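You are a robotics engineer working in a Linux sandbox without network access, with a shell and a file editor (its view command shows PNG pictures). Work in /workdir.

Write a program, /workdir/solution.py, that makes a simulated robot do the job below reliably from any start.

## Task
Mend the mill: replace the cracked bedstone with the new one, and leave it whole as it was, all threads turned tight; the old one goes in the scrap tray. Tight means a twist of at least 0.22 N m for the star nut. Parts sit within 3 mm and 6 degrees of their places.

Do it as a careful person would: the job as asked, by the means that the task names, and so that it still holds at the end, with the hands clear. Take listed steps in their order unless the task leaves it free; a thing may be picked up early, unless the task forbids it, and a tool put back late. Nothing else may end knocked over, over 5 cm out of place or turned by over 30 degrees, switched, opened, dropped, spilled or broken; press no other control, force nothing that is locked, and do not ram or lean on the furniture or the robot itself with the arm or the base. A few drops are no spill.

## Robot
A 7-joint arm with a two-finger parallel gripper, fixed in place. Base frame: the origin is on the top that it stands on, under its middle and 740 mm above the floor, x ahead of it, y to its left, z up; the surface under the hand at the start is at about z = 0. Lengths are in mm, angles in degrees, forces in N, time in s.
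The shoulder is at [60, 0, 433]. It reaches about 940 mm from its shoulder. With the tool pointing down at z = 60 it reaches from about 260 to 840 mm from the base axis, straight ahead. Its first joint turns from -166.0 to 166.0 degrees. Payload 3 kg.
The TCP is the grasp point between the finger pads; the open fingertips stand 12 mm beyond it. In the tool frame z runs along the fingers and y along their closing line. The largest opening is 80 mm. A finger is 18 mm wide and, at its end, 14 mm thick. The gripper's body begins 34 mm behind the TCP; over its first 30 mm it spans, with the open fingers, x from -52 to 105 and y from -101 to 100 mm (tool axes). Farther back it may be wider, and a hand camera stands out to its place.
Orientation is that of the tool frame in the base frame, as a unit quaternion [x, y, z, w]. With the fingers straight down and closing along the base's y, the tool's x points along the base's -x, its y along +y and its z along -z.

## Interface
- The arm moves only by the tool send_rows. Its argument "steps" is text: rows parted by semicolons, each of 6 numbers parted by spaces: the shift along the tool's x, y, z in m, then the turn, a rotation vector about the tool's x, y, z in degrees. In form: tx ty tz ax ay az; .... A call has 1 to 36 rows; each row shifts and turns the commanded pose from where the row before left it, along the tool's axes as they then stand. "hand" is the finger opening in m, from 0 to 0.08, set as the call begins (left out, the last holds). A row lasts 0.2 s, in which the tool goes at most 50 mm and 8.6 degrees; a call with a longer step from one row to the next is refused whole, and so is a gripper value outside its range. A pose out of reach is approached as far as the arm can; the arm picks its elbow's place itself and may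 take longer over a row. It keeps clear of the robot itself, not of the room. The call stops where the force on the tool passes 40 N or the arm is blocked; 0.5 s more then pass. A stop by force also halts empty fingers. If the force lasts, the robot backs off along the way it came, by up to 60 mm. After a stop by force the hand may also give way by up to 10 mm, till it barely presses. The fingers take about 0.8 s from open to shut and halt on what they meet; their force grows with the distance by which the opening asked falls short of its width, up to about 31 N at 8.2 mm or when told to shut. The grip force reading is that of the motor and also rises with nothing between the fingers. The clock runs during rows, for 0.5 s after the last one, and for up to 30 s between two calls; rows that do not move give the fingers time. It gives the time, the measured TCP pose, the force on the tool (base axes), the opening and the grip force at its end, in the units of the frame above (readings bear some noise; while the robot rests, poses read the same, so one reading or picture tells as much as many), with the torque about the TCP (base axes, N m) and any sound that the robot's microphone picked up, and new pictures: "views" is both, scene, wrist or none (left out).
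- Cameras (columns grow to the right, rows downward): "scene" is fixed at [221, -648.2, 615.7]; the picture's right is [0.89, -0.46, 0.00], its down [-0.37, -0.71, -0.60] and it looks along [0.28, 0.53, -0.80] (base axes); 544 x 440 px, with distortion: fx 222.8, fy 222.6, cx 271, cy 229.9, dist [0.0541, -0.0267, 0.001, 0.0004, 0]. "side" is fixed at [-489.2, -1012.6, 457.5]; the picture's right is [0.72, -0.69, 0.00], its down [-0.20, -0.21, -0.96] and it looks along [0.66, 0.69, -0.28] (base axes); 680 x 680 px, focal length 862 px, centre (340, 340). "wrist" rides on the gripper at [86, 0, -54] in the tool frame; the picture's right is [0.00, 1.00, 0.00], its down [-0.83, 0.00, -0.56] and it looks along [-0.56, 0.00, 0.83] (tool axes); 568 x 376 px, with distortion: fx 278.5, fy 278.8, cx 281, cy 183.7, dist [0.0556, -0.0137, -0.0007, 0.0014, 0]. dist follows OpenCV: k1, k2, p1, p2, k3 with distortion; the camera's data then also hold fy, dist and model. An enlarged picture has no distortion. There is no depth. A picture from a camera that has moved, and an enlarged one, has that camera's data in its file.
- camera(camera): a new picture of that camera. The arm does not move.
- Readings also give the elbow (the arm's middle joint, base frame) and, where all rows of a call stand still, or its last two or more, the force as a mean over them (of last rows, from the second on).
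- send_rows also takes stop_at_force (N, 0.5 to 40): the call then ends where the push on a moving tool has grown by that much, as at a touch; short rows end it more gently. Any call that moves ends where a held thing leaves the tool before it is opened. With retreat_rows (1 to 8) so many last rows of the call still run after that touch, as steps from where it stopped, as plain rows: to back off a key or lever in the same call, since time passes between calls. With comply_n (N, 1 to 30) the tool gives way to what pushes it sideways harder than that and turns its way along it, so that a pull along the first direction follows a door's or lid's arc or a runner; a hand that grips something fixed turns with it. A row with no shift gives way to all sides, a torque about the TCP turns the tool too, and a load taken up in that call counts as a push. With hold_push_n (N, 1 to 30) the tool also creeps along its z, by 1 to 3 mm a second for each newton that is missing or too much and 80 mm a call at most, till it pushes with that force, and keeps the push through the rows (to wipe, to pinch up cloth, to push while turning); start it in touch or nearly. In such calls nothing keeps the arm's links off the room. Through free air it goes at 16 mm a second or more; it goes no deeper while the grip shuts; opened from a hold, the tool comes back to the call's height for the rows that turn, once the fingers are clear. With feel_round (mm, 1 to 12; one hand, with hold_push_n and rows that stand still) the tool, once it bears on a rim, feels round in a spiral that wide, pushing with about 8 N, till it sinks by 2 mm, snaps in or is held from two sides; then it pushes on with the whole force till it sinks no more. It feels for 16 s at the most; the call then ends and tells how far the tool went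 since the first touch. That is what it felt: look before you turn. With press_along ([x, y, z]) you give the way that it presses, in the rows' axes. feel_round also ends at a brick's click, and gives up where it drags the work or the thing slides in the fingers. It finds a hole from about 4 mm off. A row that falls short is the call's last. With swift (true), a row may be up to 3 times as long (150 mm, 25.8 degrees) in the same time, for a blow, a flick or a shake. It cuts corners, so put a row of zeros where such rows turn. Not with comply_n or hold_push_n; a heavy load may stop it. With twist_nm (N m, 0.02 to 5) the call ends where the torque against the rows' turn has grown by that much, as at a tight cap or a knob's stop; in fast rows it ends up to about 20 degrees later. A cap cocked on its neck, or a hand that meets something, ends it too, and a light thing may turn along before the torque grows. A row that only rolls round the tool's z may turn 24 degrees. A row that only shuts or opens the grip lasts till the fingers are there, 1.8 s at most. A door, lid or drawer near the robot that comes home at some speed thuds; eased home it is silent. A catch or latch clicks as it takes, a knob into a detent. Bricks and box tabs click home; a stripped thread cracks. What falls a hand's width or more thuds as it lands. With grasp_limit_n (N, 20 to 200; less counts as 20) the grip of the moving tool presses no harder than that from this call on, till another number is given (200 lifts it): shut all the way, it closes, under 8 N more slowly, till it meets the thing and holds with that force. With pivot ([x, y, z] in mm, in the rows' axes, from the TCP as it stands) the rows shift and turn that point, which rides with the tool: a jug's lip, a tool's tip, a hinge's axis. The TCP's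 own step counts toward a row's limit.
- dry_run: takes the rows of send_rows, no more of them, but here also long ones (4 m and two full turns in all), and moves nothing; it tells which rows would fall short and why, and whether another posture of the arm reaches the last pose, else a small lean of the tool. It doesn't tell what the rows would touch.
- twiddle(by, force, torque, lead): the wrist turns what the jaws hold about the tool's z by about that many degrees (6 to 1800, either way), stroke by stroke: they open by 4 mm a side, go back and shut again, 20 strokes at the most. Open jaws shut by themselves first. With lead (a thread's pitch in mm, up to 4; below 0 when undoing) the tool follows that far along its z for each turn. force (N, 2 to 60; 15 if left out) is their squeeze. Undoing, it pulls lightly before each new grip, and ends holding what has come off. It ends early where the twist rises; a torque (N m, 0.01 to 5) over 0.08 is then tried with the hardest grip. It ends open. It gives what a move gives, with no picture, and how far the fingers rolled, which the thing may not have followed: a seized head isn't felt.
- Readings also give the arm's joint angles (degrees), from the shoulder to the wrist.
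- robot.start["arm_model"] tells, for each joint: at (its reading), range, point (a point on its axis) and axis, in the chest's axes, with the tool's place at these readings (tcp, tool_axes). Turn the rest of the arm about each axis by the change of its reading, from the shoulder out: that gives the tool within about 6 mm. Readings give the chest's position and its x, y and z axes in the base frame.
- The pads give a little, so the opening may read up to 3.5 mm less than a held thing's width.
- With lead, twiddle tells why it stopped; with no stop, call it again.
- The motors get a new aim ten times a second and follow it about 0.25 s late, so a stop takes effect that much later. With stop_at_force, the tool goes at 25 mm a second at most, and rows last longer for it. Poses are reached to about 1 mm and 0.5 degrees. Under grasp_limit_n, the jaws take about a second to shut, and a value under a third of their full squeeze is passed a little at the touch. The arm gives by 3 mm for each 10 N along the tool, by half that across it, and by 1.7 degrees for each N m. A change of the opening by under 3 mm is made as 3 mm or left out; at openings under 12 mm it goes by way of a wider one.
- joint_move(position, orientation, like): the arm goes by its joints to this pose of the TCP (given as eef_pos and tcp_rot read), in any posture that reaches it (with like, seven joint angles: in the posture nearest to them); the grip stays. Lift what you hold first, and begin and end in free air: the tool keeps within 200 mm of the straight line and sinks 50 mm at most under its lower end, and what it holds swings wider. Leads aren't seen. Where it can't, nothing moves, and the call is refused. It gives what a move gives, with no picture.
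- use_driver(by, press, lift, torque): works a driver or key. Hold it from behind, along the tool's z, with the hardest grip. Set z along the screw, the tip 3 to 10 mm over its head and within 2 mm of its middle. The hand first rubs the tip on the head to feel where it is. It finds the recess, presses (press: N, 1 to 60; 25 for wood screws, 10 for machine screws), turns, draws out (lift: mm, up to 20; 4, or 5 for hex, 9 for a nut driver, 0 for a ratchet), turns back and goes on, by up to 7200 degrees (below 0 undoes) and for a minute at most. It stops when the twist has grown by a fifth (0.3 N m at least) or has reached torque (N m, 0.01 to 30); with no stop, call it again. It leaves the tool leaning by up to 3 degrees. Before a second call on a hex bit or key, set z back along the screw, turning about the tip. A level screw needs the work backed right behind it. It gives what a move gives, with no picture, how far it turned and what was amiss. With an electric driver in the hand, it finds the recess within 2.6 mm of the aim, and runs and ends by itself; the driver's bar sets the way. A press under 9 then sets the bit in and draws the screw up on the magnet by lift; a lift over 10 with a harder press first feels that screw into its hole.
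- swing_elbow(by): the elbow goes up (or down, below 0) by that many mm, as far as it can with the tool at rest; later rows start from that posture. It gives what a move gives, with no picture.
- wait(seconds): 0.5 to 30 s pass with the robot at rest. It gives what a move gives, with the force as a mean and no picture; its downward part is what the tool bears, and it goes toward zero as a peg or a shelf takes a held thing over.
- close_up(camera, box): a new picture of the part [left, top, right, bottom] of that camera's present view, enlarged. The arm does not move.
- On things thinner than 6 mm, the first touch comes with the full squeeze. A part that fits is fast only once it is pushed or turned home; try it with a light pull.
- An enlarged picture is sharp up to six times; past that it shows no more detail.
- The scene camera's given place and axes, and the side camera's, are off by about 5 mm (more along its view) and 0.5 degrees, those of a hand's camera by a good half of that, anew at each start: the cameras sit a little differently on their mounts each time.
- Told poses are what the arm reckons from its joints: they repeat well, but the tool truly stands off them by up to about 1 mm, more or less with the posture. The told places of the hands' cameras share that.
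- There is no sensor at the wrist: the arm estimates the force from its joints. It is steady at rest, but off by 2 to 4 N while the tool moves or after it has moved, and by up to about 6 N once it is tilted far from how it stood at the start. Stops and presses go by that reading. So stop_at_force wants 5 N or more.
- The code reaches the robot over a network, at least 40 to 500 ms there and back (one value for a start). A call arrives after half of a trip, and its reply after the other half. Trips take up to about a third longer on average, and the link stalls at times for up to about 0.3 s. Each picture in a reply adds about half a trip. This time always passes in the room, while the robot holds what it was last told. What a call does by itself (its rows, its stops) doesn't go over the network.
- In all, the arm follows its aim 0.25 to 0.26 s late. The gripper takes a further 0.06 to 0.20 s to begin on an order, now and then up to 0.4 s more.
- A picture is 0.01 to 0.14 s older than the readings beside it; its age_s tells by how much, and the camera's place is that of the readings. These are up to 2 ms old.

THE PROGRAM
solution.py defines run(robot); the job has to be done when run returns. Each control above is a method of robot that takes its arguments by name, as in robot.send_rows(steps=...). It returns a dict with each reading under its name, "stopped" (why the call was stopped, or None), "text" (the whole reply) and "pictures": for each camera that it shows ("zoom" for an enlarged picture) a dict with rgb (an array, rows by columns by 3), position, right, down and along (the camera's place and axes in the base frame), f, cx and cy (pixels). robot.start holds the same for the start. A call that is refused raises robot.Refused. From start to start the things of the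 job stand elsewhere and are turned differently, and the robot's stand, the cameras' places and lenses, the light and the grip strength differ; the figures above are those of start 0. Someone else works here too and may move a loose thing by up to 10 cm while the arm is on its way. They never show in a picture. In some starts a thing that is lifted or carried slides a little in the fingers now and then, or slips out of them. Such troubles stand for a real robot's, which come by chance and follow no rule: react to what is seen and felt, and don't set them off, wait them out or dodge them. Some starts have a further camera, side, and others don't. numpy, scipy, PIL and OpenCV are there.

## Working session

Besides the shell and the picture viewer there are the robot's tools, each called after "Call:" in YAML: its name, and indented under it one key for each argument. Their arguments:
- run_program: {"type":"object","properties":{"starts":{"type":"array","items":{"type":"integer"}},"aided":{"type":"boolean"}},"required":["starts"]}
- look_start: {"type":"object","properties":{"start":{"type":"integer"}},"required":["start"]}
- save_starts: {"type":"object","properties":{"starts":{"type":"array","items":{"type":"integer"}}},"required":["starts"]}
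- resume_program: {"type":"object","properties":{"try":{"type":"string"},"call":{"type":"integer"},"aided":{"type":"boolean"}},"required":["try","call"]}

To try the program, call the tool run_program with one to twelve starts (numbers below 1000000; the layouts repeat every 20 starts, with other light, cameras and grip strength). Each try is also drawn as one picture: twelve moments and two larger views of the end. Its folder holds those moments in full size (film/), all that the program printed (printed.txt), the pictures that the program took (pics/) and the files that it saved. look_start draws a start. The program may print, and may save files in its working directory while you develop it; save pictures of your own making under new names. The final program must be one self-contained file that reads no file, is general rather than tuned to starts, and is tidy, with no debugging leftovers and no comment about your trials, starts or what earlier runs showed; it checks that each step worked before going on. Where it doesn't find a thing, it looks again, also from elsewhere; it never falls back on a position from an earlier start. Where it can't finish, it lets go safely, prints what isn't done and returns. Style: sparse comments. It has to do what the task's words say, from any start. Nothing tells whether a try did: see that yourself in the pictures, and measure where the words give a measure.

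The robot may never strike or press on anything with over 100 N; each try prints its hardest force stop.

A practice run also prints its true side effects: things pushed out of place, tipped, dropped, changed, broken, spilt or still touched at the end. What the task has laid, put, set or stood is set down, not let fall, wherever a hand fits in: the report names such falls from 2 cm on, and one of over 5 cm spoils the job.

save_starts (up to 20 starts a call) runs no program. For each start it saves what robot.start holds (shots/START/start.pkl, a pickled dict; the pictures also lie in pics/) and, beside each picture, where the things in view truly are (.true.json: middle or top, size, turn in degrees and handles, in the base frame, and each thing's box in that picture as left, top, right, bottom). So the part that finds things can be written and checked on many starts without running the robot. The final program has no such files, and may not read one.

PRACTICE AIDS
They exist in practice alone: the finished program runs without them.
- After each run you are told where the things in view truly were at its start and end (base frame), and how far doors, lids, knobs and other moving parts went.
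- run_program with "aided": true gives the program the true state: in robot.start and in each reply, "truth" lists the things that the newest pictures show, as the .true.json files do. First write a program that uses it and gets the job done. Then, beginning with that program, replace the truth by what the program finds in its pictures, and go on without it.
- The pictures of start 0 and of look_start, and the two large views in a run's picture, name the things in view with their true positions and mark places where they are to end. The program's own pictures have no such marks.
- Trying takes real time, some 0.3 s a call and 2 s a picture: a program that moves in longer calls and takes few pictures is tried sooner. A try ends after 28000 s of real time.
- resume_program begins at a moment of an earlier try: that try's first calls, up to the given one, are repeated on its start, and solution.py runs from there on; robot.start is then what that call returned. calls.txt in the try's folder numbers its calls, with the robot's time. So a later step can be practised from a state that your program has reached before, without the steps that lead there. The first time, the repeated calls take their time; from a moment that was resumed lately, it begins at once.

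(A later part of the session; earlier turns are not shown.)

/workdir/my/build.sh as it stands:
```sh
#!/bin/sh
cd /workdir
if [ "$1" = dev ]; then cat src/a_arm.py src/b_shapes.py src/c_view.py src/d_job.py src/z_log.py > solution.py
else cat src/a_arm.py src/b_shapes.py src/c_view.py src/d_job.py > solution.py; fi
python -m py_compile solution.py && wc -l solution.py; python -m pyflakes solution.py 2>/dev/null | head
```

```bash
cd /workdir; my/build.sh dev
```

```text
1484 solution.py
```

Call:
run_program:
  starts: [413,433,453,473,434,454,431,425]

```text
start 413: the program ran to its end; ended at 802 s after 450 calls; force stops 4, the hardest at 57 N; side effects: none; picture: runs/053_start413/film.png
truly, at the start (base frame, mm): new bedstone middle [401.0, 296.0, 9.0], turned -160.0 degrees; mill hopper middle [171.0, 324.0, 92.0], turned 45.0 degrees; mill crank middle [197.0, 350.0, 132.0], turned 45.0 degrees; brass collar middle [171.0, 324.0, 150.0], turned 45.0 degrees; star nut middle [171.0, 324.0, 164.0], turned 45.0 degrees; scrap tray top [313.0, 467.0, 4.0], turned -108.0 degrees
truly, at the end (base frame, mm): new bedstone middle [171.0, 323.0, 64.0], turned -134.0 degrees; runner stone middle [171.0, 324.0, 82.0], turned 45.0 degrees; mill hopper middle [170.0, 323.0, 92.0], turned 53.0 degrees; mill crank middle [197.0, 349.0, 132.0], turned 44.0 degrees; brass collar middle [171.0, 323.0, 150.0], turned 44.0 degrees; star nut middle [171.0, 324.0, 164.0], turned -92.0 degrees; cracked bedstone middle [311.0, 465.0, 13.0], turned 102.0 degrees; scrap tray top [313.0, 467.0, 4.0], turned -108.0 degrees; scrap tray middle [313.0, 467.0, 13.0], turned -108.0 degrees; leaflet middle [50.0, 610.0, 133.0], turned 37.0 degrees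; peg board middle [-83.0, 169.0, 27.0], turned 45.0 degrees
The mill is mended.

start 433: the program ran to its end; ended at 818 s after 419 calls; force stops 0; side effects: none; picture: runs/053_start433/film.png
truly, at the start (base frame, mm): new bedstone middle [401.0, 296.0, 9.0], turned -160.0 degrees; mill hopper middle [171.0, 324.0, 92.0], turned 45.0 degrees; mill crank middle [197.0, 350.0, 132.0], turned 45.0 degrees; brass collar middle [171.0, 324.0, 150.0], turned 45.0 degrees; star nut middle [171.0, 324.0, 164.0], turned 45.0 degrees; scrap tray top [313.0, 467.0, 4.0], turned -108.0 degrees
truly, at the end (base frame, mm): new bedstone middle [171.0, 324.0, 64.0], turned -135.0 degrees; runner stone middle [171.0, 324.0, 82.0], turned 45.0 degrees; mill hopper middle [171.0, 324.0, 92.0], turned 46.0 degrees; mill crank middle [196.0, 350.0, 132.0], turned 46.0 degrees; brass collar middle [171.0, 324.0, 150.0], turned 43.0 degrees; star nut middle [171.0, 324.0, 164.0], turned 30.0 degrees; cracked bedstone middle [316.0, 463.0, 13.0], turned 102.0 degrees; scrap tray top [313.0, 467.0, 4.0], turned -108.0 degrees; scrap tray middle [313.0, 467.0, 13.0], turned -108.0 degrees; leaflet middle [50.0, 610.0, 133.0], turned 37.0 degrees; peg board middle [-83.0, 169.0, 27.0], turned 45.0 degrees
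The mill is mended.

start 453: the program ran to its end; ended at 763 s after 469 calls; force stops 2, the hardest at 44 N; side effects: none; picture: runs/053_start453/film.png
truly, at the start (base frame, mm): new bedstone middle [401.0, 296.0, 9.0], turned -160.0 degrees; mill hopper middle [171.0, 324.0, 92.0], turned 45.0 degrees; mill crank middle [197.0, 350.0, 132.0], turned 45.0 degrees; brass collar middle [171.0, 324.0, 150.0], turned 45.0 degrees; star nut middle [171.0, 324.0, 164.0], turned 45.0 degrees; scrap tray top [313.0, 467.0, 4.0], turned -108.0 degrees
truly, at the end (base frame, mm): new bedstone middle [171.0, 324.0, 64.0], turned -135.0 degrees; runner stone middle [171.0, 324.0, 82.0], turned 45.0 degrees; mill hopper middle [170.0, 324.0, 92.0], turned 45.0 degrees; mill crank middle [197.0, 349.0, 132.0], turned 44.0 degrees; brass collar middle [171.0, 323.0, 150.0], turned 46.0 degrees; star nut middle [171.0, 324.0, 164.0], turned 28.0 degrees; cracked bedstone middle [313.0, 465.0, 13.0], turned 102.0 degrees; scrap tray top [313.0, 467.0, 4.0], turned -108.0 degrees; scrap tray middle [313.0, 467.0, 13.0], turned -108.0 degrees; leaflet middle [50.0, 610.0, 133.0], turned 37.0 degrees; peg board middle [-83.0, 169.0, 27.0], turned 45.0 degrees
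The mill is mended.

start 473: the program ran to its end; ended at 935 s after 425 calls; force stops 0; side effects: none; picture: runs/053_start473/film.png
truly, at the start (base frame, mm): new bedstone middle [401.0, 296.0, 9.0], turned -160.0 degrees; runner stone middle [171.0, 324.0, 81.0], turned 45.0 degrees; mill hopper middle [171.0, 324.0, 92.0], turned 45.0 degrees; mill crank middle [197.0, 350.0, 132.0], turned 45.0 degrees; brass collar middle [171.0, 324.0, 150.0], turned 45.0 degrees; star nut middle [171.0, 324.0, 164.0], turned 45.0 degrees; scrap tray top [313.0, 467.0, 4.0], turned -108.0 degrees
truly, at the end (base frame, mm): new bedstone middle [171.0, 324.0, 64.0], turned -135.0 degrees; runner stone middle [172.0, 323.0, 82.0], turned 45.0 degrees; mill hopper middle [172.0, 323.0, 92.0], turned 45.0 degrees; mill crank middle [197.0, 349.0, 132.0], turned 44.0 degrees; brass collar middle [171.0, 323.0, 150.0], turned 43.0 degrees; star nut middle [171.0, 324.0, 164.0], turned 26.0 degrees; cracked bedstone middle [317.0, 466.0, 13.0], turned 101.0 degrees; scrap tray top [313.0, 467.0, 4.0], turned -108.0 degrees; scrap tray middle [313.0, 467.0, 13.0], turned -108.0 degrees; leaflet middle [50.0, 610.0, 133.0], turned 37.0 degrees; peg board middle [-83.0, 169.0, 27.0], turned 45.0 degrees
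The mill is mended.

start 434: the program ran to its end; ended at 790 s after 434 calls; force stops 0; side effects: none; picture: runs/053_start434/film.png
truly, at the start (base frame, mm): new bedstone middle [591.0, 137.0, 9.0], turned 67.0 degrees; runner stone middle [350.0, 108.0, 81.0], turned 0.0 degrees; mill hopper middle [350.0, 108.0, 92.0], turned 0.0 degrees; mill crank middle [387.0, 108.0, 132.0], turned 0.0 degrees; brass collar middle [350.0, 108.0, 150.0], turned 0.0 degrees; star nut middle [350.0, 108.0, 164.0], turned 0.0 degrees; scrap tray top [585.0, -18.0, 4.0], turned -80.0 degrees; leaflet middle [297.0, 401.0, 133.0], turned -13.0 degrees
truly, at the end (base frame, mm): new bedstone middle [350.0, 108.0, 64.0], turned 90.0 degrees; runner stone middle [350.0, 107.0, 82.0], turned 0.0 degrees; mill hopper middle [349.0, 107.0, 92.0], turned 3.0 degrees; mill crank middle [386.0, 107.0, 132.0], turned -1.0 degrees; brass collar middle [349.0, 108.0, 150.0], turned -3.0 degrees; star nut middle [350.0, 108.0, 164.0], turned -18.0 degrees; cracked bedstone middle [586.0, -15.0, 13.0], turned 145.0 degrees; scrap tray top [585.0, -18.0, 4.0], turned -80.0 degrees; leaflet middle [297.0, 401.0, 133.0], turned -13.0 degrees; scrap tray middle [585.0, -18.0, 13.0], turned -80.0 degrees; peg board middle [60.0, 178.0, 27.0], turned 0.0 degrees
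The mill is mended.

start 454: the program ran to its end; ended at 744 s after 430 calls; force stops 0; side effects: none; picture: runs/053_start454/film.png
truly, at the start (base frame, mm): new bedstone middle [591.0, 137.0, 9.0], turned 67.0 degrees; mill hopper middle [350.0, 108.0, 92.0], turned 0.0 degrees; mill crank middle [387.0, 108.0, 132.0], turned 0.0 degrees; brass collar middle [350.0, 108.0, 150.0], turned 0.0 degrees; star nut middle [350.0, 108.0, 164.0], turned 0.0 degrees; scrap tray top [585.0, -18.0, 4.0], turned -80.0 degrees; scrap tray middle [585.0, -18.0, 13.0], turned -80.0 degrees
truly, at the end (base frame, mm): new bedstone middle [350.0, 108.0, 64.0], turned 90.0 degrees; runner stone middle [350.0, 108.0, 82.0], turned 0.0 degrees; mill hopper middle [351.0, 109.0, 92.0], turned 0.0 degrees; mill crank middle [386.0, 109.0, 132.0], turned 0.0 degrees; brass collar middle [350.0, 109.0, 150.0], turned 2.0 degrees; star nut middle [350.0, 108.0, 164.0], turned -18.0 degrees; cracked bedstone middle [586.0, -13.0, 13.0], turned 145.0 degrees; scrap tray top [585.0, -18.0, 4.0], turned -80.0 degrees; leaflet middle [297.0, 401.0, 133.0], turned -13.0 degrees; scrap tray middle [585.0, -18.0, 13.0], turned -80.0 degrees; peg board middle [60.0, 178.0, 27.0], turned 0.0 degrees
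The mill is mended.

start 431: the program ran to its end; ended at 835 s after 443 calls; force stops 0; side effects: none; picture: runs/053_start431/film.png
truly, at the start (base frame, mm): new bedstone middle [498.0, 256.0, 9.0], turned -165.0 degrees; mill hopper middle [350.0, 208.0, 92.0], turned 0.0 degrees; mill crank middle [386.0, 208.0, 132.0], turned 0.0 degrees; brass collar middle [350.0, 208.0, 150.0], turned 0.0 degrees; star nut middle [350.0, 208.0, 164.0], turned 0.0 degrees; scrap tray top [660.0, 188.0, 4.0], turned 0.0 degrees; scrap tray middle [660.0, 188.0, 13.0], turned 0.0 degrees; leaflet middle [308.0, 438.0, 133.0], turned -2.0 degrees
truly, at the end (base frame, mm): new bedstone middle [350.0, 208.0, 64.0], turned -180.0 degrees; runner stone middle [350.0, 208.0, 82.0], turned 0.0 degrees; mill hopper middle [351.0, 208.0, 92.0], turned 0.0 degrees; mill crank middle [386.0, 207.0, 132.0], turned -1.0 degrees; brass collar middle [349.0, 208.0, 150.0], turned -1.0 degrees; star nut middle [350.0, 208.0, 164.0], turned 41.0 degrees; cracked bedstone middle [659.0, 190.0, 13.0], turned 119.0 degrees; scrap tray top [659.0, 188.0, 4.0], turned 0.0 degrees; leaflet middle [308.0, 438.0, 133.0], turned -2.0 degrees; peg board middle [60.0, 278.0, 27.0], turned 0.0 degrees; scrap tray middle [659.0, 188.0, 13.0], turned 0.0 degrees
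The mill is mended.

start 425: the program ran to its end; ended at 738 s after 443 calls; force stops 1, the hardest at 40 N; side effects: none; picture: runs/053_start425/film.png
truly, at the start (base frame, mm): new bedstone middle [497.0, -553.0, 9.0], turned 37.0 degrees; runner stone middle [465.0, -313.0, 81.0], turned -45.0 degrees; mill hopper middle [465.0, -313.0, 92.0], turned -45.0 degrees; mill crank middle [491.0, -339.0, 132.0], turned -45.0 degrees; brass collar middle [465.0, -313.0, 150.0], turned -45.0 degrees; star nut middle [465.0, -313.0, 164.0], turned -45.0 degrees; scrap tray top [670.0, -546.0, 4.0], turned -45.0 degrees; leaflet middle [576.0, -88.0, 133.0], turned -45.0 degrees; peg board middle [310.0, -58.0, 27.0], turned -45.0 degrees
truly, at the end (base frame, mm): new bedstone middle [465.0, -313.0, 64.0], turned 45.0 degrees; runner stone middle [466.0, -312.0, 82.0], turned -45.0 degrees; mill hopper middle [466.0, -312.0, 92.0], turned -45.0 degrees; mill crank middle [491.0, -338.0, 132.0], turned -46.0 degrees; brass collar middle [465.0, -312.0, 150.0], turned -46.0 degrees; star nut middle [465.0, -313.0, 164.0], turned -5.0 degrees; cracked bedstone middle [666.0, -545.0, 13.0], turned -75.0 degrees; scrap tray top [670.0, -546.0, 4.0], turned -45.0 degrees; leaflet middle [576.0, -88.0, 133.0], turned -45.0 degrees; peg board middle [310.0, -58.0, 27.0], turned -45.0 degrees; scrap tray middle [670.0, -546.0, 13.0], turned -45.0 degrees
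The mill is mended.
```

```bash
cd /workdir; my/build.sh >/dev/null; for r in runs/053_*; do echo "== $r"; grep -nE "force on the tool|<!|reach_nut [0-9]|< tighten|< screw_on" $r/trace.txt | cut -c1-190; done; cat my/ev.sh; python3 my/t39.py runs/053_* 2>&1 | tail -20
```

```text
== runs/053_start413
69:    < reach_nut 169.50 
73:    68s move [171.5,323.1,169.6,85.8,-0.3] e [0.0,0.0,0.0] F [-3.4,-3.5,9.2] Tz 0.11 gap 35.7 sw 10 j3 49.9 stopped in row 7: the force on the tool passed its limit at 
74:    69s pause,hand [171.2,323.0,169.9,85.5,-0.2] e [0.0,0.0,0.0] F [-0.1,-0.5,1.5] Tz 0.09 gap 45.8 sw 10 j3 50.3 stopped in row 1: the force on the tool passed its limit at 
75:  <! unscrew OutOfReach('the arm strains against the spindle')
76:<! take_off OutOfReach('the arm strains against the spindle')
92:    < reach_nut 170.01 
112:    127s move [171.1,324.1,175.3,135.1,-0.3] e [0.0,0.0,0.0] F [-12.5,-5.1,30.2] Tz 0.06 gap 35.7 sw 4 j3 40.2 stopped in row 10: the force on the tool passed its limit at
114:  <! unscrew OutOfReach('the arm strains against the spindle')
115:<! take_off OutOfReach('the arm strains against the spindle')
130:    < reach_nut 174.40 
179:      218s step,stop_at_force [385.7,141.9,19.7,0.2,-0.5] e [0.3,1.9,0.0] F [-1.1,-0.1,1.4] Tz 0.13 gap 35.3 sw 19 j3 7.9 stopped in row 5: the force on the tool changed by as much a
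232:      253s step,stop_at_force [363.2,204.9,16.4,-89.8,0.0] e [0.6,1.9,0.0] F [0.4,-0.4,0.7] Tz 0.02 gap 28.7 sw 44 j3 144.7 stopped in row 6: the force on the tool changed by as much a
286:      293s step,stop_at_force [469.1,564.3,55.8,0.2,31.6] e [0.3,-0.3,0.0] F [-0.2,-1.6,0.6] Tz 0.08 gap 22.8 sw 36 j3 146.7 stopped in row 6: the force on the tool changed by as much a
339:      327s step,stop_at_force [298.8,267.2,89.3,0.2,0.8] e [-0.7,-0.1,0.0] F [-0.2,-0.4,3.3] Tz 0.01 gap 52.8 sw 7 j3 1.7 stopped in row 9: the force on the tool changed by as much a
392:      359s step,stop_at_force [509.2,394.3,20.3,0.2,45.0] e [-0.4,-0.2,0.0] F [-1.8,-2.8,-0.4] Tz -0.18 gap 55.3 sw 14 j3 13.9 stopped in row 4: the force on the tool changed by as much 
445:      392s step,stop_at_force [313.5,466.0,28.6,27.3,33.0] e [-1.2,-0.4,0.0] F [-0.3,-2.0,-1.0] Tz -0.04 gap 54.9 sw 4 j3 6.3 stopped in row 7: the force on the tool changed by as much a
512:      433s step,stop_at_force [170.9,323.7,74.9,-19.3,45.0] e [-0.4,-0.0,0.0] F [-0.3,0.0,1.3] Tz -0.13 gap 54.9 sw 0 j3 12.0 stopped in row 8: the force on the tool changed by as much a
579:      480s step,stop_at_force [170.4,324.1,92.4,-29.5,45.0] e [-0.4,0.6,0.0] F [-0.7,-1.5,-0.4] Tz -0.12 gap 55.3 sw 8 j3 29.0 stopped in row 7: the force on the tool changed by as much 
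643:      519s step,stop_at_force [170.4,322.2,135.0,60.2,-1.3] e [-0.4,0.7,0.0] F [0.1,0.6,0.7] Tz 0.02 gap 52.8 sw 12 j3 20.6 stopped in row 7: the force on the tool changed by as much a
707:      562s step,stop_at_force [171.2,323.6,147.3,44.9,0.0] e [-0.2,0.2,0.0] F [0.3,0.1,1.6] Tz 0.19 gap 22.8 sw 7 j3 17.0 stopped in row 7: the force on the tool changed by as much a
772:      605s step,stop_at_force [171.9,324.3,162.1,45.2,0.0] e [-0.1,-0.3,0.0] F [-0.5,-0.7,2.6] Tz -0.03 gap 28.7 sw 14 j3 131.3 stopped in row 7: the force on the tool changed by as much
832:      640s step,stop_at_force [170.2,322.9,179.5,45.4,0.3] e [0.0,0.0,0.0] F [-0.9,-0.1,3.2] Tz 0.14 gap 35.3 sw 2 j3 32.3 stopped in row 4: the force on the tool passed its limit at 
835:      642s step,stop_at_force [170.2,322.9,179.5,45.4,0.3] e [0.0,0.0,0.0] F [1.5,0.6,2.0] Tz 0.14 gap 35.3 sw 2 j3 32.3 stopped in row 4: the force on the tool changed by as much a
850:  > reach_nut 120.00
864:  < reach_nut 178.47 
902:< screw_on True 
904:  > reach_nut 8
915:  < reach_nut 169.55 
946:< tighten True 
== runs/053_start425
64:    < reach_nut 169.50 
129:      159s step,stop_at_force [345.6,-207.5,24.9,-44.9,-0.7] e [-1.0,-0.5,0.0] F [1.0,0.0,1.8] Tz 0.02 gap 35.3 sw 2 j3 -12.0 stopped in row 4: the force on the tool changed by as much a
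182:      188s step,stop_at_force [300.9,-293.1,14.2,-44.6,0.1] e [0.0,0.0,0.0] F [-0.1,-0.5,4.2] Tz -0.01 gap 28.8 sw 1 j3 -7.9 stopped in row 6: the force on the tool passed its limit at 
235:      219s step,stop_at_force [217.3,-333.5,54.0,-89.9,35.0] e [-0.7,0.3,0.0] F [2.3,1.6,0.0] Tz 0.19 gap 22.7 sw 12 j3 17.6 stopped in row 7: the force on the tool changed by as much a
288:      251s step,stop_at_force [578.0,-397.6,86.2,-89.9,0.4] e [-0.3,-0.4,0.0] F [1.2,-0.5,2.1] Tz 0.02 gap 53.3 sw 19 j3 18.7 stopped in row 8: the force on the tool changed by as much a
341:      281s step,stop_at_force [345.7,-419.3,20.0,-89.9,45.0] e [-0.9,-0.5,0.0] F [0.0,2.4,1.2] Tz 0.1 gap 55.4 sw 23 j3 23.8 stopped in row 5: the force on the tool changed by as much a
463:      356s step,stop_at_force [466.1,-312.4,74.3,-130.5,45.0] e [0.0,0.2,0.0] F [1.0,0.5,1.7] Tz 0.26 gap 55.1 sw 11 j3 22.3 stopped in row 7: the force on the tool changed by as much a
527:      394s step,stop_at_force [466.0,-312.5,91.9,-135.1,45.0] e [0.6,0.4,0.0] F [1.9,-0.2,0.8] Tz 0.21 gap 55.4 sw 9 j3 21.8 stopped in row 7: the force on the tool changed by as much a
591:      432s step,stop_at_force [464.2,-311.4,135.1,-44.9,-1.0] e [1.6,-0.1,0.0] F [1.8,0.5,1.6] Tz 0.03 gap 53.3 sw 8 j3 12.5 stopped in row 10: the force on the tool changed by as much 
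655:      470s step,stop_at_force [465.6,-312.7,148.1,-45.4,0.0] e [-0.6,0.5,0.0] F [0.7,3.8,1.9] Tz 0.04 gap 22.7 sw 8 j3 14.1 stopped in row 8: the force on the tool changed by as much a
715:      503s step,stop_at_force [465.9,-313.1,180.6,-45.3,0.0] e [-0.1,-0.5,0.0] F [1.9,0.5,0.1] Tz 0.03 gap 28.8 sw 9 j3 19.2 stopped in row 4: the force on the tool changed by as much a
717:      505s step,stop_at_force [466.9,-314.0,182.6,-45.3,0.0] e [0.2,-1.3,0.0] F [1.3,-1.3,1.5] Tz 0.07 gap 28.8 sw 9 j3 19.2 stopped in row 4: the force on the tool changed by as much a
724:      512s step,stop_at_force [465.0,-312.2,161.0,-45.3,0.0] e [0.3,-1.1,0.0] F [2.1,0.4,1.6] Tz 0.11 gap 28.8 sw 9 j3 17.1 stopped in row 9: the force on the tool changed by as much a
767:    <! lift_off Slipped('the star nut slips out of the fingers')
768:  <! pick Slipped('the star nut slips out of the fingers')
769:<! refit Slipped('the star nut slips out of the fingers')
834:      577s step,stop_at_force [465.6,-312.8,182.2,-44.9,0.0] e [-0.2,-0.2,0.0] F [0.5,-1.3,1.1] Tz -0.14 gap 35.6 sw 14 j3 29.7 stopped in row 4: the force on the tool changed by as much
836:      580s step,stop_at_force [466.6,-313.7,183.3,-44.9,0.0] e [-0.4,0.0,0.0] F [0.0,-1.0,1.0] Tz -0.07 gap 35.6 sw 14 j3 29.6 stopped in row 5: the force on the tool changed by as much 
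838:      583s step,stop_at_force [464.7,-311.9,179.3,-44.9,0.0] e [0.7,-0.4,0.0] F [1.1,-1.1,1.5] Tz 0.03 gap 35.6 sw 14 j3 29.0 stopped in row 6: the force on the tool changed by as much a
841:      584s step,stop_at_force [464.7,-311.9,179.3,-44.9,0.0] e [0.7,-0.4,0.0] F [1.0,-1.0,1.9] Tz 0.03 gap 35.6 sw 14 j3 28.9 stopped in row 4: the force on the tool changed by as much a
856:  > reach_nut 120.00
869:  < reach_nut 178.43 
907:< screw_on True 
909:  > reach_nut 8
920:  < reach_nut 169.50 
954:< tighten True 
== runs/053_start431
69:    < reach_nut 169.50 
134:      188s step,stop_at_force [551.7,48.6,16.7,0.0,-0.4] e [0.8,0.6,0.0] F [0.3,-0.1,1.3] Tz 0.02 gap 35.5 sw 12 j3 7.3 stopped in row 6: the force on the tool changed by as much a
187:      222s step,stop_at_force [610.9,19.0,15.7,-45.0,0.0] e [0.7,0.8,0.0] F [1.9,-1.6,1.8] Tz 0.09 gap 28.9 sw 17 j3 13.4 stopped in row 5: the force on the tool changed by as much a
241:      262s step,stop_at_force [730.3,19.0,54.4,-45.0,35.0] e [1.0,0.3,0.0] F [1.0,-0.2,0.7] Tz -0.25 gap 22.6 sw 27 j3 26.9 stopped in row 7: the force on the tool changed by as much a
294:      300s step,stop_at_force [580.7,-71.3,85.0,-45.0,0.3] e [1.0,0.2,0.0] F [1.5,-1.1,0.7] Tz 0.15 gap 53.4 sw 18 j3 19.6 stopped in row 7: the force on the tool changed by as much a
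348:      336s step,stop_at_force [428.8,79.3,20.5,-45.0,45.0] e [-0.7,0.7,0.0] F [3.4,-0.2,1.4] Tz -0.13 gap 55.4 sw 7 j3 12.7 stopped in row 5: the force on the tool changed by as much a
401:      373s step,stop_at_force [657.5,188.0,25.3,44.9,33.0] e [-0.0,-0.3,-0.0] F [2.4,-2.0,-2.0] Tz -0.19 gap 55.0 sw 12 j3 10.5 stopped in row 11: the force on the tool changed by as muc
468:      417s step,stop_at_force [349.8,208.8,74.1,-59.5,45.0] e [0.2,0.5,0.0] F [2.0,1.1,1.9] Tz 0.0 gap 55.0 sw 4 j3 19.0 stopped in row 7: the force on the tool changed by as much a
533:      461s step,stop_at_force [350.1,208.3,92.7,-74.9,45.0] e [-0.5,-0.0,0.0] F [2.0,1.0,0.8] Tz -0.04 gap 55.4 sw 3 j3 21.3 stopped in row 6: the force on the tool changed by as much a
598:      508s step,stop_at_force [350.0,208.3,136.1,0.0,0.0] e [0.3,-0.3,0.0] F [0.3,0.5,-0.5] Tz -0.01 gap 53.4 sw 13 j3 25.9 stopped in row 7: the force on the tool changed by as much a
663:      555s step,stop_at_force [351.4,208.2,147.1,-0.6,0.0] e [-0.5,0.2,0.0] F [0.1,-2.1,1.7] Tz 0.2 gap 22.6 sw 6 j3 16.3 stopped in row 7: the force on the tool changed by as much a
751:      616s step,stop_at_force [349.9,208.3,161.5,0.0,0.0] e [-0.7,0.2,0.0] F [2.1,-1.1,0.5] Tz -0.01 gap 28.9 sw 7 j3 27.4 stopped in row 6: the force on the tool changed by as much a
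814:      656s step,stop_at_force [349.8,208.3,182.6,0.0,0.0] e [-0.2,0.3,0.0] F [1.1,1.3,0.3] Tz 0.02 gap 35.5 sw 4 j3 41.6 stopped in row 4: the force on the tool changed by as much a
816:      658s step,stop_at_force [351.1,208.3,183.4,0.0,0.0] e [0.8,0.7,0.0] F [1.9,-0.9,1.8] Tz -0.17 gap 35.5 sw 4 j3 41.6 stopped in row 4: the force on the tool changed by as much a
818:      662s step,stop_at_force [348.5,208.3,181.5,0.0,0.0] e [0.2,0.3,0.0] F [3.5,-3.5,0.3] Tz -0.04 gap 35.5 sw 4 j3 41.2 stopped in row 6: the force on the tool changed by as much a
820:      664s step,stop_at_force [350.4,209.4,184.0,0.0,0.0] e [0.6,0.2,0.0] F [2.1,-1.5,2.8] Tz 0.08 gap 35.5 sw 4 j3 41.9 stopped in row 4: the force on the tool changed by as much a
823:      668s step,stop_at_force [349.1,207.1,178.8,0.0,0.0] e [-0.7,0.7,0.0] F [2.4,-1.9,2.4] Tz 0.09 gap 35.5 sw 5 j3 40.1 stopped in row 4: the force on the tool changed by as much a
826:      670s step,stop_at_force [349.1,207.1,178.8,0.0,0.0] e [-0.7,0.7,0.0] F [2.8,-2.4,-0.7] Tz -0.02 gap 35.5 sw 5 j3 40.2 stopped in row 3: the force on the tool changed by as much a
841:  > reach_nut 120.00
853:  < reach_nut 178.50 
891:< screw_on True 
893:  > reach_nut 8
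904:  < reach_nut 169.71 
941:< tighten True 
== runs/053_start433
68:    < reach_nut 169.50 
133:      185s step,stop_at_force [361.9,161.0,15.6,-0.1,0.0] e [0.8,0.6,0.0] F [-0.4,-1.0,3.1] Tz 0.02 gap 35.7 sw 38 j3 150.6 stopped in row 7: the force on the tool changed by as much a
186:      222s step,stop_at_force [488.9,245.7,14.6,-0.1,0.0] e [0.2,0.8,0.0] F [0.6,-0.3,2.9] Tz -0.04 gap 28.9 sw 22 j3 16.2 stopped in row 6: the force on the tool changed by as much a
239:      262s step,stop_at_force [467.2,564.1,53.8,-0.1,35.0] e [0.8,0.1,0.0] F [-0.4,0.0,4.3] Tz 0.05 gap 22.6 sw 36 j3 34.1 stopped in row 7: the force on the tool changed by as much a
292:      299s step,stop_at_force [297.8,266.2,86.0,-0.1,0.1] e [0.9,-0.6,0.0] F [0.2,-0.3,2.9] Tz 0.06 gap 53.4 sw 20 j3 20.5 stopped in row 7: the force on the tool changed by as much a
345:      338s step,stop_at_force [512.1,394.1,19.3,-0.1,45.0] e [0.2,0.2,0.0] F [0.9,0.1,5.1] Tz 0.13 gap 55.5 sw 13 j3 12.9 stopped in row 7: the force on the tool changed by as much a
398:      375s step,stop_at_force [315.7,466.6,29.2,27.0,33.0] e [-0.1,-0.8,0.0] F [1.4,2.4,3.4] Tz 0.15 gap 55.3 sw 3 j3 5.0 stopped in row 7: the force on the tool changed by as much a
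466:      422s step,stop_at_force [171.5,323.5,73.9,-19.7,45.0] e [-0.4,0.6,0.0] F [0.1,-0.1,4.7] Tz 0.07 gap 55.3 sw 1 j3 10.0 stopped in row 6: the force on the tool changed by as much a
530:      469s step,stop_at_force [170.3,324.1,92.2,-30.2,45.0] e [0.1,0.8,0.0] F [0.7,-0.6,5.3] Tz -0.01 gap 55.5 sw 7 j3 26.7 stopped in row 6: the force on the tool changed by as much a
595:      514s step,stop_at_force [171.2,324.4,135.9,59.9,0.0] e [-0.1,0.3,0.0] F [-0.4,0.7,2.6] Tz 0.0 gap 52.8 sw 11 j3 21.0 stopped in row 7: the force on the tool changed by as much a
660:      562s step,stop_at_force [171.2,324.2,147.5,45.9,0.0] e [-0.2,-0.5,0.0] F [-2.5,-3.0,7.9] Tz 0.07 gap 22.6 sw 13 j3 33.0 stopped in row 7: the force on the tool changed by as much a
725:      608s step,stop_at_force [171.3,324.3,161.1,44.9,0.0] e [0.1,-0.5,0.0] F [-1.1,0.8,3.5] Tz 0.07 gap 28.9 sw 14 j3 131.0 stopped in row 5: the force on the tool changed by as much a
785:      647s step,stop_at_force [170.2,323.2,179.7,44.9,0.0] e [-0.3,-0.6,0.0] F [-0.6,-1.5,6.9] Tz -0.01 gap 35.5 sw 4 j3 51.1 stopped in row 4: the force on the tool changed by as much a
788:      648s step,stop_at_force [170.2,323.2,179.7,44.9,0.0] e [-0.3,-0.6,0.0] F [5.5,4.1,-13.9] Tz -0.05 gap 35.5 sw 4 j3 51.2 stopped in row 2: the force on the tool changed by as much a
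803:  > reach_nut 120.00
815:  < reach_nut 178.28 
853:< screw_on True 
855:  > reach_nut 8
866:  < reach_nut 169.55 
900:< tighten True 
== runs/053_start434
70:    < reach_nut 169.50 
135:      178s step,stop_at_force [700.8,128.3,16.8,-44.7,-0.5] e [-0.2,-0.2,0.0] F [-0.2,0.7,0.1] Tz 0.19 gap 35.8 sw 11 j3 -8.5 stopped in row 8: the force on the tool changed by as much a
188:      209s step,stop_at_force [460.8,-170.8,15.3,-44.7,0.0] e [0.4,-0.8,0.0] F [0.3,1.3,-0.6] Tz 0.2 gap 29.0 sw 7 j3 0.1 stopped in row 5: the force on the tool changed by as much a
241:      245s step,stop_at_force [731.1,-109.3,54.7,-89.7,32.4] e [0.1,0.2,0.0] F [0.6,2.0,-0.3] Tz 0.07 gap 22.5 sw 25 j3 -21.1 stopped in row 7: the force on the tool changed by as much a
294:      280s step,stop_at_force [551.6,-200.5,87.6,-44.7,0.2] e [0.4,-0.5,0.0] F [-0.7,0.3,-0.7] Tz 0.13 gap 53.2 sw 22 j3 -24.3 stopped in row 6: the force on the tool changed by as much 
348:      315s step,stop_at_force [371.1,-142.8,20.2,-89.7,45.0] e [-0.1,-1.3,0.0] F [0.0,1.7,-0.7] Tz 0.1 gap 55.5 sw 22 j3 -20.4 stopped in row 8: the force on the tool changed by as much 
402:      352s step,stop_at_force [584.0,-16.7,31.3,55.3,33.7] e [0.1,-0.1,0.0] F [-0.5,1.8,-1.1] Tz 0.24 gap 55.0 sw 13 j3 -17.4 stopped in row 10: the force on the tool changed by as much 
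498:      422s step,stop_at_force [349.7,108.1,72.9,-71.1,45.0] e [-0.4,0.5,0.0] F [0.3,3.7,0.4] Tz 0.28 gap 55.0 sw 16 j3 -15.4 stopped in row 7: the force on the tool changed by as much a
562:      463s step,stop_at_force [349.6,107.8,92.6,-89.5,45.0] e [-0.2,0.1,0.0] F [-0.4,1.4,-0.9] Tz 0.08 gap 55.5 sw 15 j3 -15.5 stopped in row 6: the force on the tool changed by as much 
626:      506s step,stop_at_force [348.1,108.3,136.2,0.3,-1.4] e [0.7,0.0,0.0] F [0.6,0.7,-0.5] Tz 0.09 gap 53.2 sw 4 j3 -5.8 stopped in row 8: the force on the tool changed by as much a
692:      552s step,stop_at_force [351.3,108.3,148.8,0.0,0.0] e [-0.2,0.4,0.0] F [-0.5,0.2,-1.7] Tz 0.17 gap 22.5 sw 5 j3 10.8 stopped in row 6: the force on the tool changed by as much a
757:      591s step,stop_at_force [350.3,108.3,161.3,0.3,0.0] e [-0.0,-0.1,0.0] F [-1.0,0.9,2.7] Tz 0.06 gap 29.0 sw 4 j3 27.3 stopped in row 7: the force on the tool changed by as much a
817:      626s step,stop_at_force [349.2,108.3,178.4,0.3,0.0] e [-0.5,0.2,0.0] F [-7.2,0.9,19.9] Tz -0.08 gap 35.5 sw 2 j3 45.1 stopped in row 4: the force on the tool changed by as much a
820:      626s step,stop_at_force [349.2,108.3,178.5,0.3,0.0] e [-0.5,0.2,0.0] F [6.4,-1.5,-13.3] Tz 0.05 gap 35.5 sw 2 j3 45.1 stopped in row 1: the force on the tool changed by as much a
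835:  > reach_nut 120.00
849:  < reach_nut 178.23 
887:< screw_on True 
889:  > reach_nut 8
900:  < reach_nut 169.57 
940:< tighten True 
== runs/053_start453
68:    < reach_nut 169.50 
133:      165s step,stop_at_force [404.7,162.9,15.5,0.2,0.0] e [-0.3,0.6,0.0] F [-0.1,1.1,0.5] Tz 0.18 gap 35.6 sw 43 j3 145.2 stopped in row 7: the force on the tool changed by as much a
186:      198s step,stop_at_force [511.0,269.6,14.2,0.2,0.0] e [0.1,0.6,0.0] F [-0.4,1.3,0.5] Tz 0.15 gap 28.8 sw 19 j3 14.3 stopped in row 6: the force on the tool changed by as much a
239:      233s step,stop_at_force [466.8,566.1,53.7,0.2,35.0] e [0.9,1.0,0.0] F [-0.2,0.0,-0.6] Tz -0.01 gap 22.5 sw 23 j3 22.2 stopped in row 8: the force on the tool changed by as much a
292:      263s step,stop_at_force [297.9,268.4,85.6,0.2,0.0] e [-0.4,0.5,0.0] F [-0.3,-0.8,-0.1] Tz 0.11 gap 53.3 sw 8 j3 -0.8 stopped in row 6: the force on the tool changed by as much a
345:      295s step,stop_at_force [509.0,397.2,19.5,0.2,45.0] e [-0.0,0.9,0.0] F [0.8,-0.6,0.3] Tz -0.12 gap 55.3 sw 15 j3 14.9 stopped in row 6: the force on the tool changed by as much a
398:      326s step,stop_at_force [312.6,467.5,27.4,27.3,33.0] e [-0.6,0.3,0.0] F [0.6,0.1,-2.1] Tz -0.09 gap 55.2 sw 5 j3 7.3 stopped in row 8: the force on the tool changed by as much a
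465:      365s step,stop_at_force [170.1,324.4,73.9,-19.1,45.0] e [-0.8,0.3,0.0] F [1.0,-0.8,2.0] Tz -0.13 gap 55.2 sw 1 j3 13.6 stopped in row 7: the force on the tool changed by as much a
529:      405s step,stop_at_force [170.5,324.3,92.1,-30.5,45.0] e [-0.8,0.5,0.0] F [0.2,-0.3,1.6] Tz -0.14 gap 55.3 sw 9 j3 30.1 stopped in row 7: the force on the tool changed by as much a
593:      442s step,stop_at_force [170.7,323.8,136.0,60.2,0.0] e [-0.9,-0.1,0.0] F [0.2,0.1,-0.2] Tz 0.22 gap 52.9 sw 12 j3 24.2 stopped in row 7: the force on the tool changed by as much a
659:      484s step,stop_at_force [171.6,324.8,148.7,44.6,0.0] e [-0.4,-0.8,0.0] F [-0.6,-1.1,2.2] Tz 0.21 gap 22.5 sw 8 j3 20.8 stopped in row 6: the force on the tool changed by as much a
725:      524s step,stop_at_force [170.7,323.8,161.7,45.2,0.0] e [-0.2,0.5,0.0] F [0.7,0.1,0.3] Tz 0.21 gap 28.8 sw 7 j3 32.4 stopped in row 6: the force on the tool changed by as much a
785:      555s step,stop_at_force [170.7,323.9,179.9,45.2,0.0] e [-0.8,-0.6,0.0] F [5.8,5.7,-19.4] Tz 0.22 gap 35.6 sw 4 j3 52.0 stopped in row 4: the force on the tool changed by as much a
788:      555s step,stop_at_force [170.7,323.9,179.9,45.2,0.0] e [-0.8,-0.6,0.0] F [-1.4,-5.7,14.8] Tz 0.15 gap 35.6 sw 4 j3 51.6 stopped in row 1: the force on the tool changed by as much a
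803:  > reach_nut 120.00
817:  < reach_nut 178.49 
846:  639s twiddle 31.0 [171.2,323.3,170.8,-63.9,-0.3] e [0.0,0.0,0.0] F [-1.2,-0.1,1.4] Tz 0.09 gap 35.7 sw 7 j3 -46.0 the force on the tool passed its limit at 40 N (the readings
848:<! screw_on OutOfReach('the arm strains against the spindle')
851:  > reach_nut 120.00
857:    <! see_on_spindle OutOfReach('the arm does not reach where it has to go')
858:  <! reach_nut OutOfReach('the arm does not reach where it has to go')
859:<! screw_on OutOfReach('the arm does not reach where it has to go')
862:  > reach_nut 120.00
868:    <! see_on_spindle OutOfReach('the arm does not reach where it has to go')
869:  <! reach_nut OutOfReach('the arm does not reach where it has to go')
870:<! screw_on OutOfReach('the arm does not reach where it has to go')
873:  > reach_nut 120.00
879:    <! see_on_spindle OutOfReach('the arm does not reach where it has to go')
880:  <! reach_nut OutOfReach('the arm does not reach where it has to go')
881:<! screw_on OutOfReach('the arm does not reach where it has to go')
884:  > reach_nut 120.00
895:  < reach_nut 170.93 
896:  681s twiddle 255.0 [170.6,324.5,169.5,-56.5,0.5] e [0.0,0.0,0.0] F [-0.1,-3.0,1.2] Tz 0.0 gap 35.8 sw 10 j3 -49.3 the force on the tool passed its limit at 44 N (the readings
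898:<! screw_on OutOfReach('the arm strains against the spindle')
901:  > reach_nut 120.00
907:    <! see_on_spindle OutOfReach('the arm does not reach where it has to go')
908:  <! reach_nut OutOfReach('the arm does not reach where it has to go')
909:<! screw_on OutOfReach('the arm does not reach where it has to go')
912:  > reach_nut 120.00
918:    <! see_on_spindle OutOfReach('the arm does not reach where it has to go')
919:  <! reach_nut OutOfReach('the arm does not reach where it has to go')
920:<! screw_on OutOfReach('the arm does not reach where it has to go')
923:  > reach_nut 120.00
936:  < reach_nut 169.76 
946:< screw_on True 
948:  > reach_nut 8
960:  < reach_nut 169.50 
994:< tighten True 
== runs/053_start454
76:    < reach_nut 169.50 
141:      178s step,stop_at_force [701.7,129.8,16.6,-44.8,-0.2] e [0.1,1.4,0.0] F [0.1,-0.3,-0.4] Tz -0.13 gap 35.7 sw 4 j3 -2.9 stopped in row 7: the force on the tool changed by as much a
194:      208s step,stop_at_force [462.4,-170.7,14.3,-44.8,-0.2] e [0.0,0.5,0.0] F [-1.4,0.8,0.3] Tz -0.07 gap 28.9 sw 4 j3 0.6 stopped in row 4: the force on the tool changed by as much a
247:      242s step,stop_at_force [731.9,-109.2,55.4,-89.8,35.0] e [0.6,0.6,0.0] F [0.5,0.5,0.0] Tz -0.11 gap 22.4 sw 12 j3 -6.7 stopped in row 7: the force on the tool changed by as much a
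300:      275s step,stop_at_force [552.5,-200.4,86.8,-44.8,0.5] e [0.8,0.6,0.0] F [-0.6,0.9,0.8] Tz -0.18 gap 53.4 sw 8 j3 -8.2 stopped in row 7: the force on the tool changed by as much a
353:      307s step,stop_at_force [371.5,-140.4,20.5,-89.8,45.0] e [-0.1,0.3,0.0] F [0.2,0.1,-0.9] Tz -0.22 gap 55.4 sw 40 j3 -37.7 stopped in row 5: the force on the tool changed by as much
406:      342s step,stop_at_force [585.4,-15.8,28.8,55.2,33.0] e [0.2,1.0,0.0] F [-0.8,-0.6,0.0] Tz 0.01 gap 54.7 sw 16 j3 -19.5 stopped in row 8: the force on the tool changed by as much a
475:      386s step,stop_at_force [350.8,108.4,73.1,-81.6,45.0] e [-0.1,0.1,0.0] F [-0.2,0.7,-0.6] Tz -0.19 gap 55.1 sw 19 j3 -19.3 stopped in row 6: the force on the tool changed by as much
540:      426s step,stop_at_force [350.8,108.0,91.6,-89.7,45.0] e [-0.3,-0.1,0.0] F [1.0,-0.5,-0.6] Tz -0.21 gap 55.8 sw 16 j3 -18.1 stopped in row 6: the force on the tool changed by as muc
606:      471s step,stop_at_force [351.8,108.6,135.3,0.2,0.0] e [1.3,0.7,0.0] F [0.0,-0.2,-1.1] Tz -0.07 gap 53.4 sw 2 j3 -1.1 stopped in row 8: the force on the tool changed by as much a
672:      513s step,stop_at_force [352.1,108.6,147.6,-0.0,0.0] e [0.0,0.2,0.0] F [-0.6,-0.5,-0.4] Tz -0.05 gap 22.4 sw 3 j3 6.7 stopped in row 6: the force on the tool changed by as much a
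736:      549s step,stop_at_force [350.9,108.6,161.3,0.2,0.0] e [-0.2,0.6,0.0] F [0.4,0.6,0.4] Tz -0.16 gap 28.9 sw 2 j3 15.7 stopped in row 6: the force on the tool changed by as much a
798:      584s step,stop_at_force [349.5,108.6,177.4,0.2,0.0] e [0.5,-0.2,0.0] F [-4.5,0.6,3.7] Tz -0.03 gap 35.4 sw 0 j3 26.3 stopped in row 4: the force on the tool changed by as much a
801:      585s step,stop_at_force [349.5,108.6,177.4,0.2,0.0] e [0.5,-0.2,0.0] F [-2.2,1.9,2.4] Tz -0.07 gap 35.4 sw 0 j3 26.3 stopped in row 1: the force on the tool changed by as much a
816:  > reach_nut 120.00
827:  < reach_nut 178.48 
865:< screw_on True 
867:  > reach_nut 8
878:  < reach_nut 169.50 
927:< tighten True 
== runs/053_start473
68:    < reach_nut 169.50 
133:      211s step,stop_at_force [365.4,161.7,15.3,0.2,-0.4] e [0.2,0.1,0.0] F [0.1,0.8,4.2] Tz 0.1 gap 35.8 sw 38 j3 151.0 stopped in row 7: the force on the tool changed by as much a
186:      254s step,stop_at_force [489.5,245.9,15.0,0.2,0.0] e [0.4,-0.8,0.0] F [2.0,0.8,0.6] Tz -0.11 gap 28.8 sw 15 j3 9.7 stopped in row 5: the force on the tool changed by as much a
239:      299s step,stop_at_force [467.6,563.9,54.6,0.2,35.0] e [0.7,-0.6,0.0] F [1.1,-1.3,2.1] Tz 0.1 gap 22.6 sw 21 j3 20.8 stopped in row 8: the force on the tool changed by as much a
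292:      341s step,stop_at_force [299.4,267.3,86.0,0.2,0.5] e [-0.1,-0.5,0.0] F [-0.2,-0.6,-2.1] Tz 0.06 gap 53.3 sw 8 j3 0.4 stopped in row 8: the force on the tool changed by as much a
345:      383s step,stop_at_force [532.0,373.8,20.2,0.2,45.0] e [0.0,-0.5,0.0] F [0.0,-0.1,0.7] Tz 0.23 gap 55.4 sw 14 j3 14.2 stopped in row 5: the force on the tool changed by as much a
398:      426s step,stop_at_force [314.6,465.6,27.6,27.3,33.0] e [0.4,-0.2,0.0] F [1.4,0.1,-1.2] Tz 0.04 gap 55.2 sw 5 j3 7.3 stopped in row 9: the force on the tool changed by as much a
465:      478s step,stop_at_force [171.8,323.4,73.7,-19.1,45.0] e [-0.8,0.3,0.0] F [-2.4,0.6,4.0] Tz 0.15 gap 55.2 sw 1 j3 13.6 stopped in row 7: the force on the tool changed by as much a
530:      534s step,stop_at_force [171.5,323.5,92.1,-29.8,45.0] e [0.1,0.1,0.0] F [0.3,0.6,-0.8] Tz 0.41 gap 55.2 sw 9 j3 30.2 stopped in row 6: the force on the tool changed by as much a
594:      585s step,stop_at_force [171.4,323.3,136.0,60.2,0.0] e [-0.1,-0.2,0.0] F [1.0,-0.8,-1.7] Tz 0.04 gap 53.0 sw 13 j3 24.9 stopped in row 6: the force on the tool changed by as much a
660:      641s step,stop_at_force [172.4,324.4,149.7,44.4,0.0] e [-0.4,-0.3,0.0] F [-0.4,0.8,1.0] Tz 0.06 gap 22.8 sw 7 j3 21.2 stopped in row 6: the force on the tool changed by as much a
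726:      693s step,stop_at_force [171.3,323.3,161.2,45.2,0.0] e [-0.5,-0.1,0.0] F [-0.1,1.1,1.1] Tz 0.01 gap 28.8 sw 7 j3 32.2 stopped in row 7: the force on the tool changed by as much a
788:      739s step,stop_at_force [172.3,324.3,181.4,45.2,0.0] e [0.1,-0.2,0.0] F [2.0,0.6,-1.5] Tz 0.04 gap 35.5 sw 5 j3 61.4 stopped in row 4: the force on the tool changed by as much a
790:      743s step,stop_at_force [173.2,325.2,182.8,45.2,0.0] e [0.6,0.1,0.0] F [2.1,0.8,0.7] Tz -0.02 gap 35.5 sw 5 j3 62.5 stopped in row 4: the force on the tool changed by as much a
793:      747s step,stop_at_force [171.4,323.4,178.1,45.2,0.0] e [-0.3,0.3,0.0] F [1.3,7.1,-14.2] Tz 0.11 gap 35.5 sw 7 j3 58.0 stopped in row 4: the force on the tool changed by as much a
796:      749s step,stop_at_force [171.4,323.4,178.0,45.2,0.0] e [-0.3,0.3,0.0] F [-0.6,3.2,-4.7] Tz 0.11 gap 35.5 sw 7 j3 58.0 stopped in row 1: the force on the tool changed by as much a
811:  > reach_nut 120.00
823:  < reach_nut 178.46 
861:< screw_on True 
863:  > reach_nut 8
874:  < reach_nut 169.66 
908:< tighten True 
#!/bin/sh
# events worth reading in the traces of a run
for f in "$@"; do echo "== $f"; grep -v "^ *PIC" $f/trace.txt | awk '/> (take_off|refit|scrap|tighten|screw_on)/{st=$0; sub(/^ *> /,"",st)} /<!.*(pick|park|put_on|unscrew|tighten|survey|scrap)/&&!/<! (take_off|refit)/||/heard/||/feel_round/||/hold_push/||/passe/||/blocked/||/< [a-z_]* False/||/> find /||/see_on_spindle None/||/see_in_hand None/{l=$0; sub(/^ */,"",l); print st": "substr(l,1,170)}'; done
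041_start245 take_off collar        d 234 z 218 -> d 220 z  14 tilt   0 Stopped: 
042_start252 refit crank            d 171 z 259 -> d 186 z  12 tilt  90 Traceback
042_start253 take_off star nut      d 284 z  32 -> d 283 z  15 tilt   0 The mill 
042_start253 refit crank            d 384 z  95 -> d 381 z  54 tilt  35 The mill 
042_start254 take_off star nut      d 245 z 224 -> d 363 z   5 tilt 180 Stopped: 
042_start256 refit hopper           d 324 z 220 -> d 357 z  86 tilt   0 The mill 
043_start300 refit hopper           d 363 z 146 -> d 377 z  86 tilt   0 The mill 
043_start301 take_off runner stone  d 153 z 224 -> d 121 z  20 tilt   0 The mill 
043_start302 take_off runner stone  d 124 z 225 -> d 112 z  20 tilt   0 The mill 
043_start302 scrap                  d 239 z  37 -> d 255 z  20 tilt   0 The mill 
043_start302 refit new bedstone     d 140 z  80 -> d 141 z  20 tilt   0 The mill 
043_start307 take_off runner stone  d   1 z 194 -> d   0 z  92 tilt   0 The mill 
043_start307 refit hopper           d 325 z 146 -> d 324 z  86 tilt   0 The mill 
043_start311 refit collar           d 321 z  58 -> d 321 z  14 tilt   0 The mill 
044_start314 take_off collar        d 300 z 105 -> d 302 z  14 tilt   0 The mill 
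044_start314 take_off runner stone  d 252 z 107 -> d 184 z  -3 tilt 180 The mill 
044_start315 refit collar           d 289 z 226 -> d 321 z  14 tilt   0 The mill 
044_start316 take_off runner stone  d 207 z 109 -> d 207 z  20 tilt   0 The mill 
044_start335 refit collar           d 323 z 135 -> d 323 z  14 tilt   0 The mill 
053_start425 refit star nut         d 160 z  74 -> d 152 z  15 tilt   0 The mill 
```

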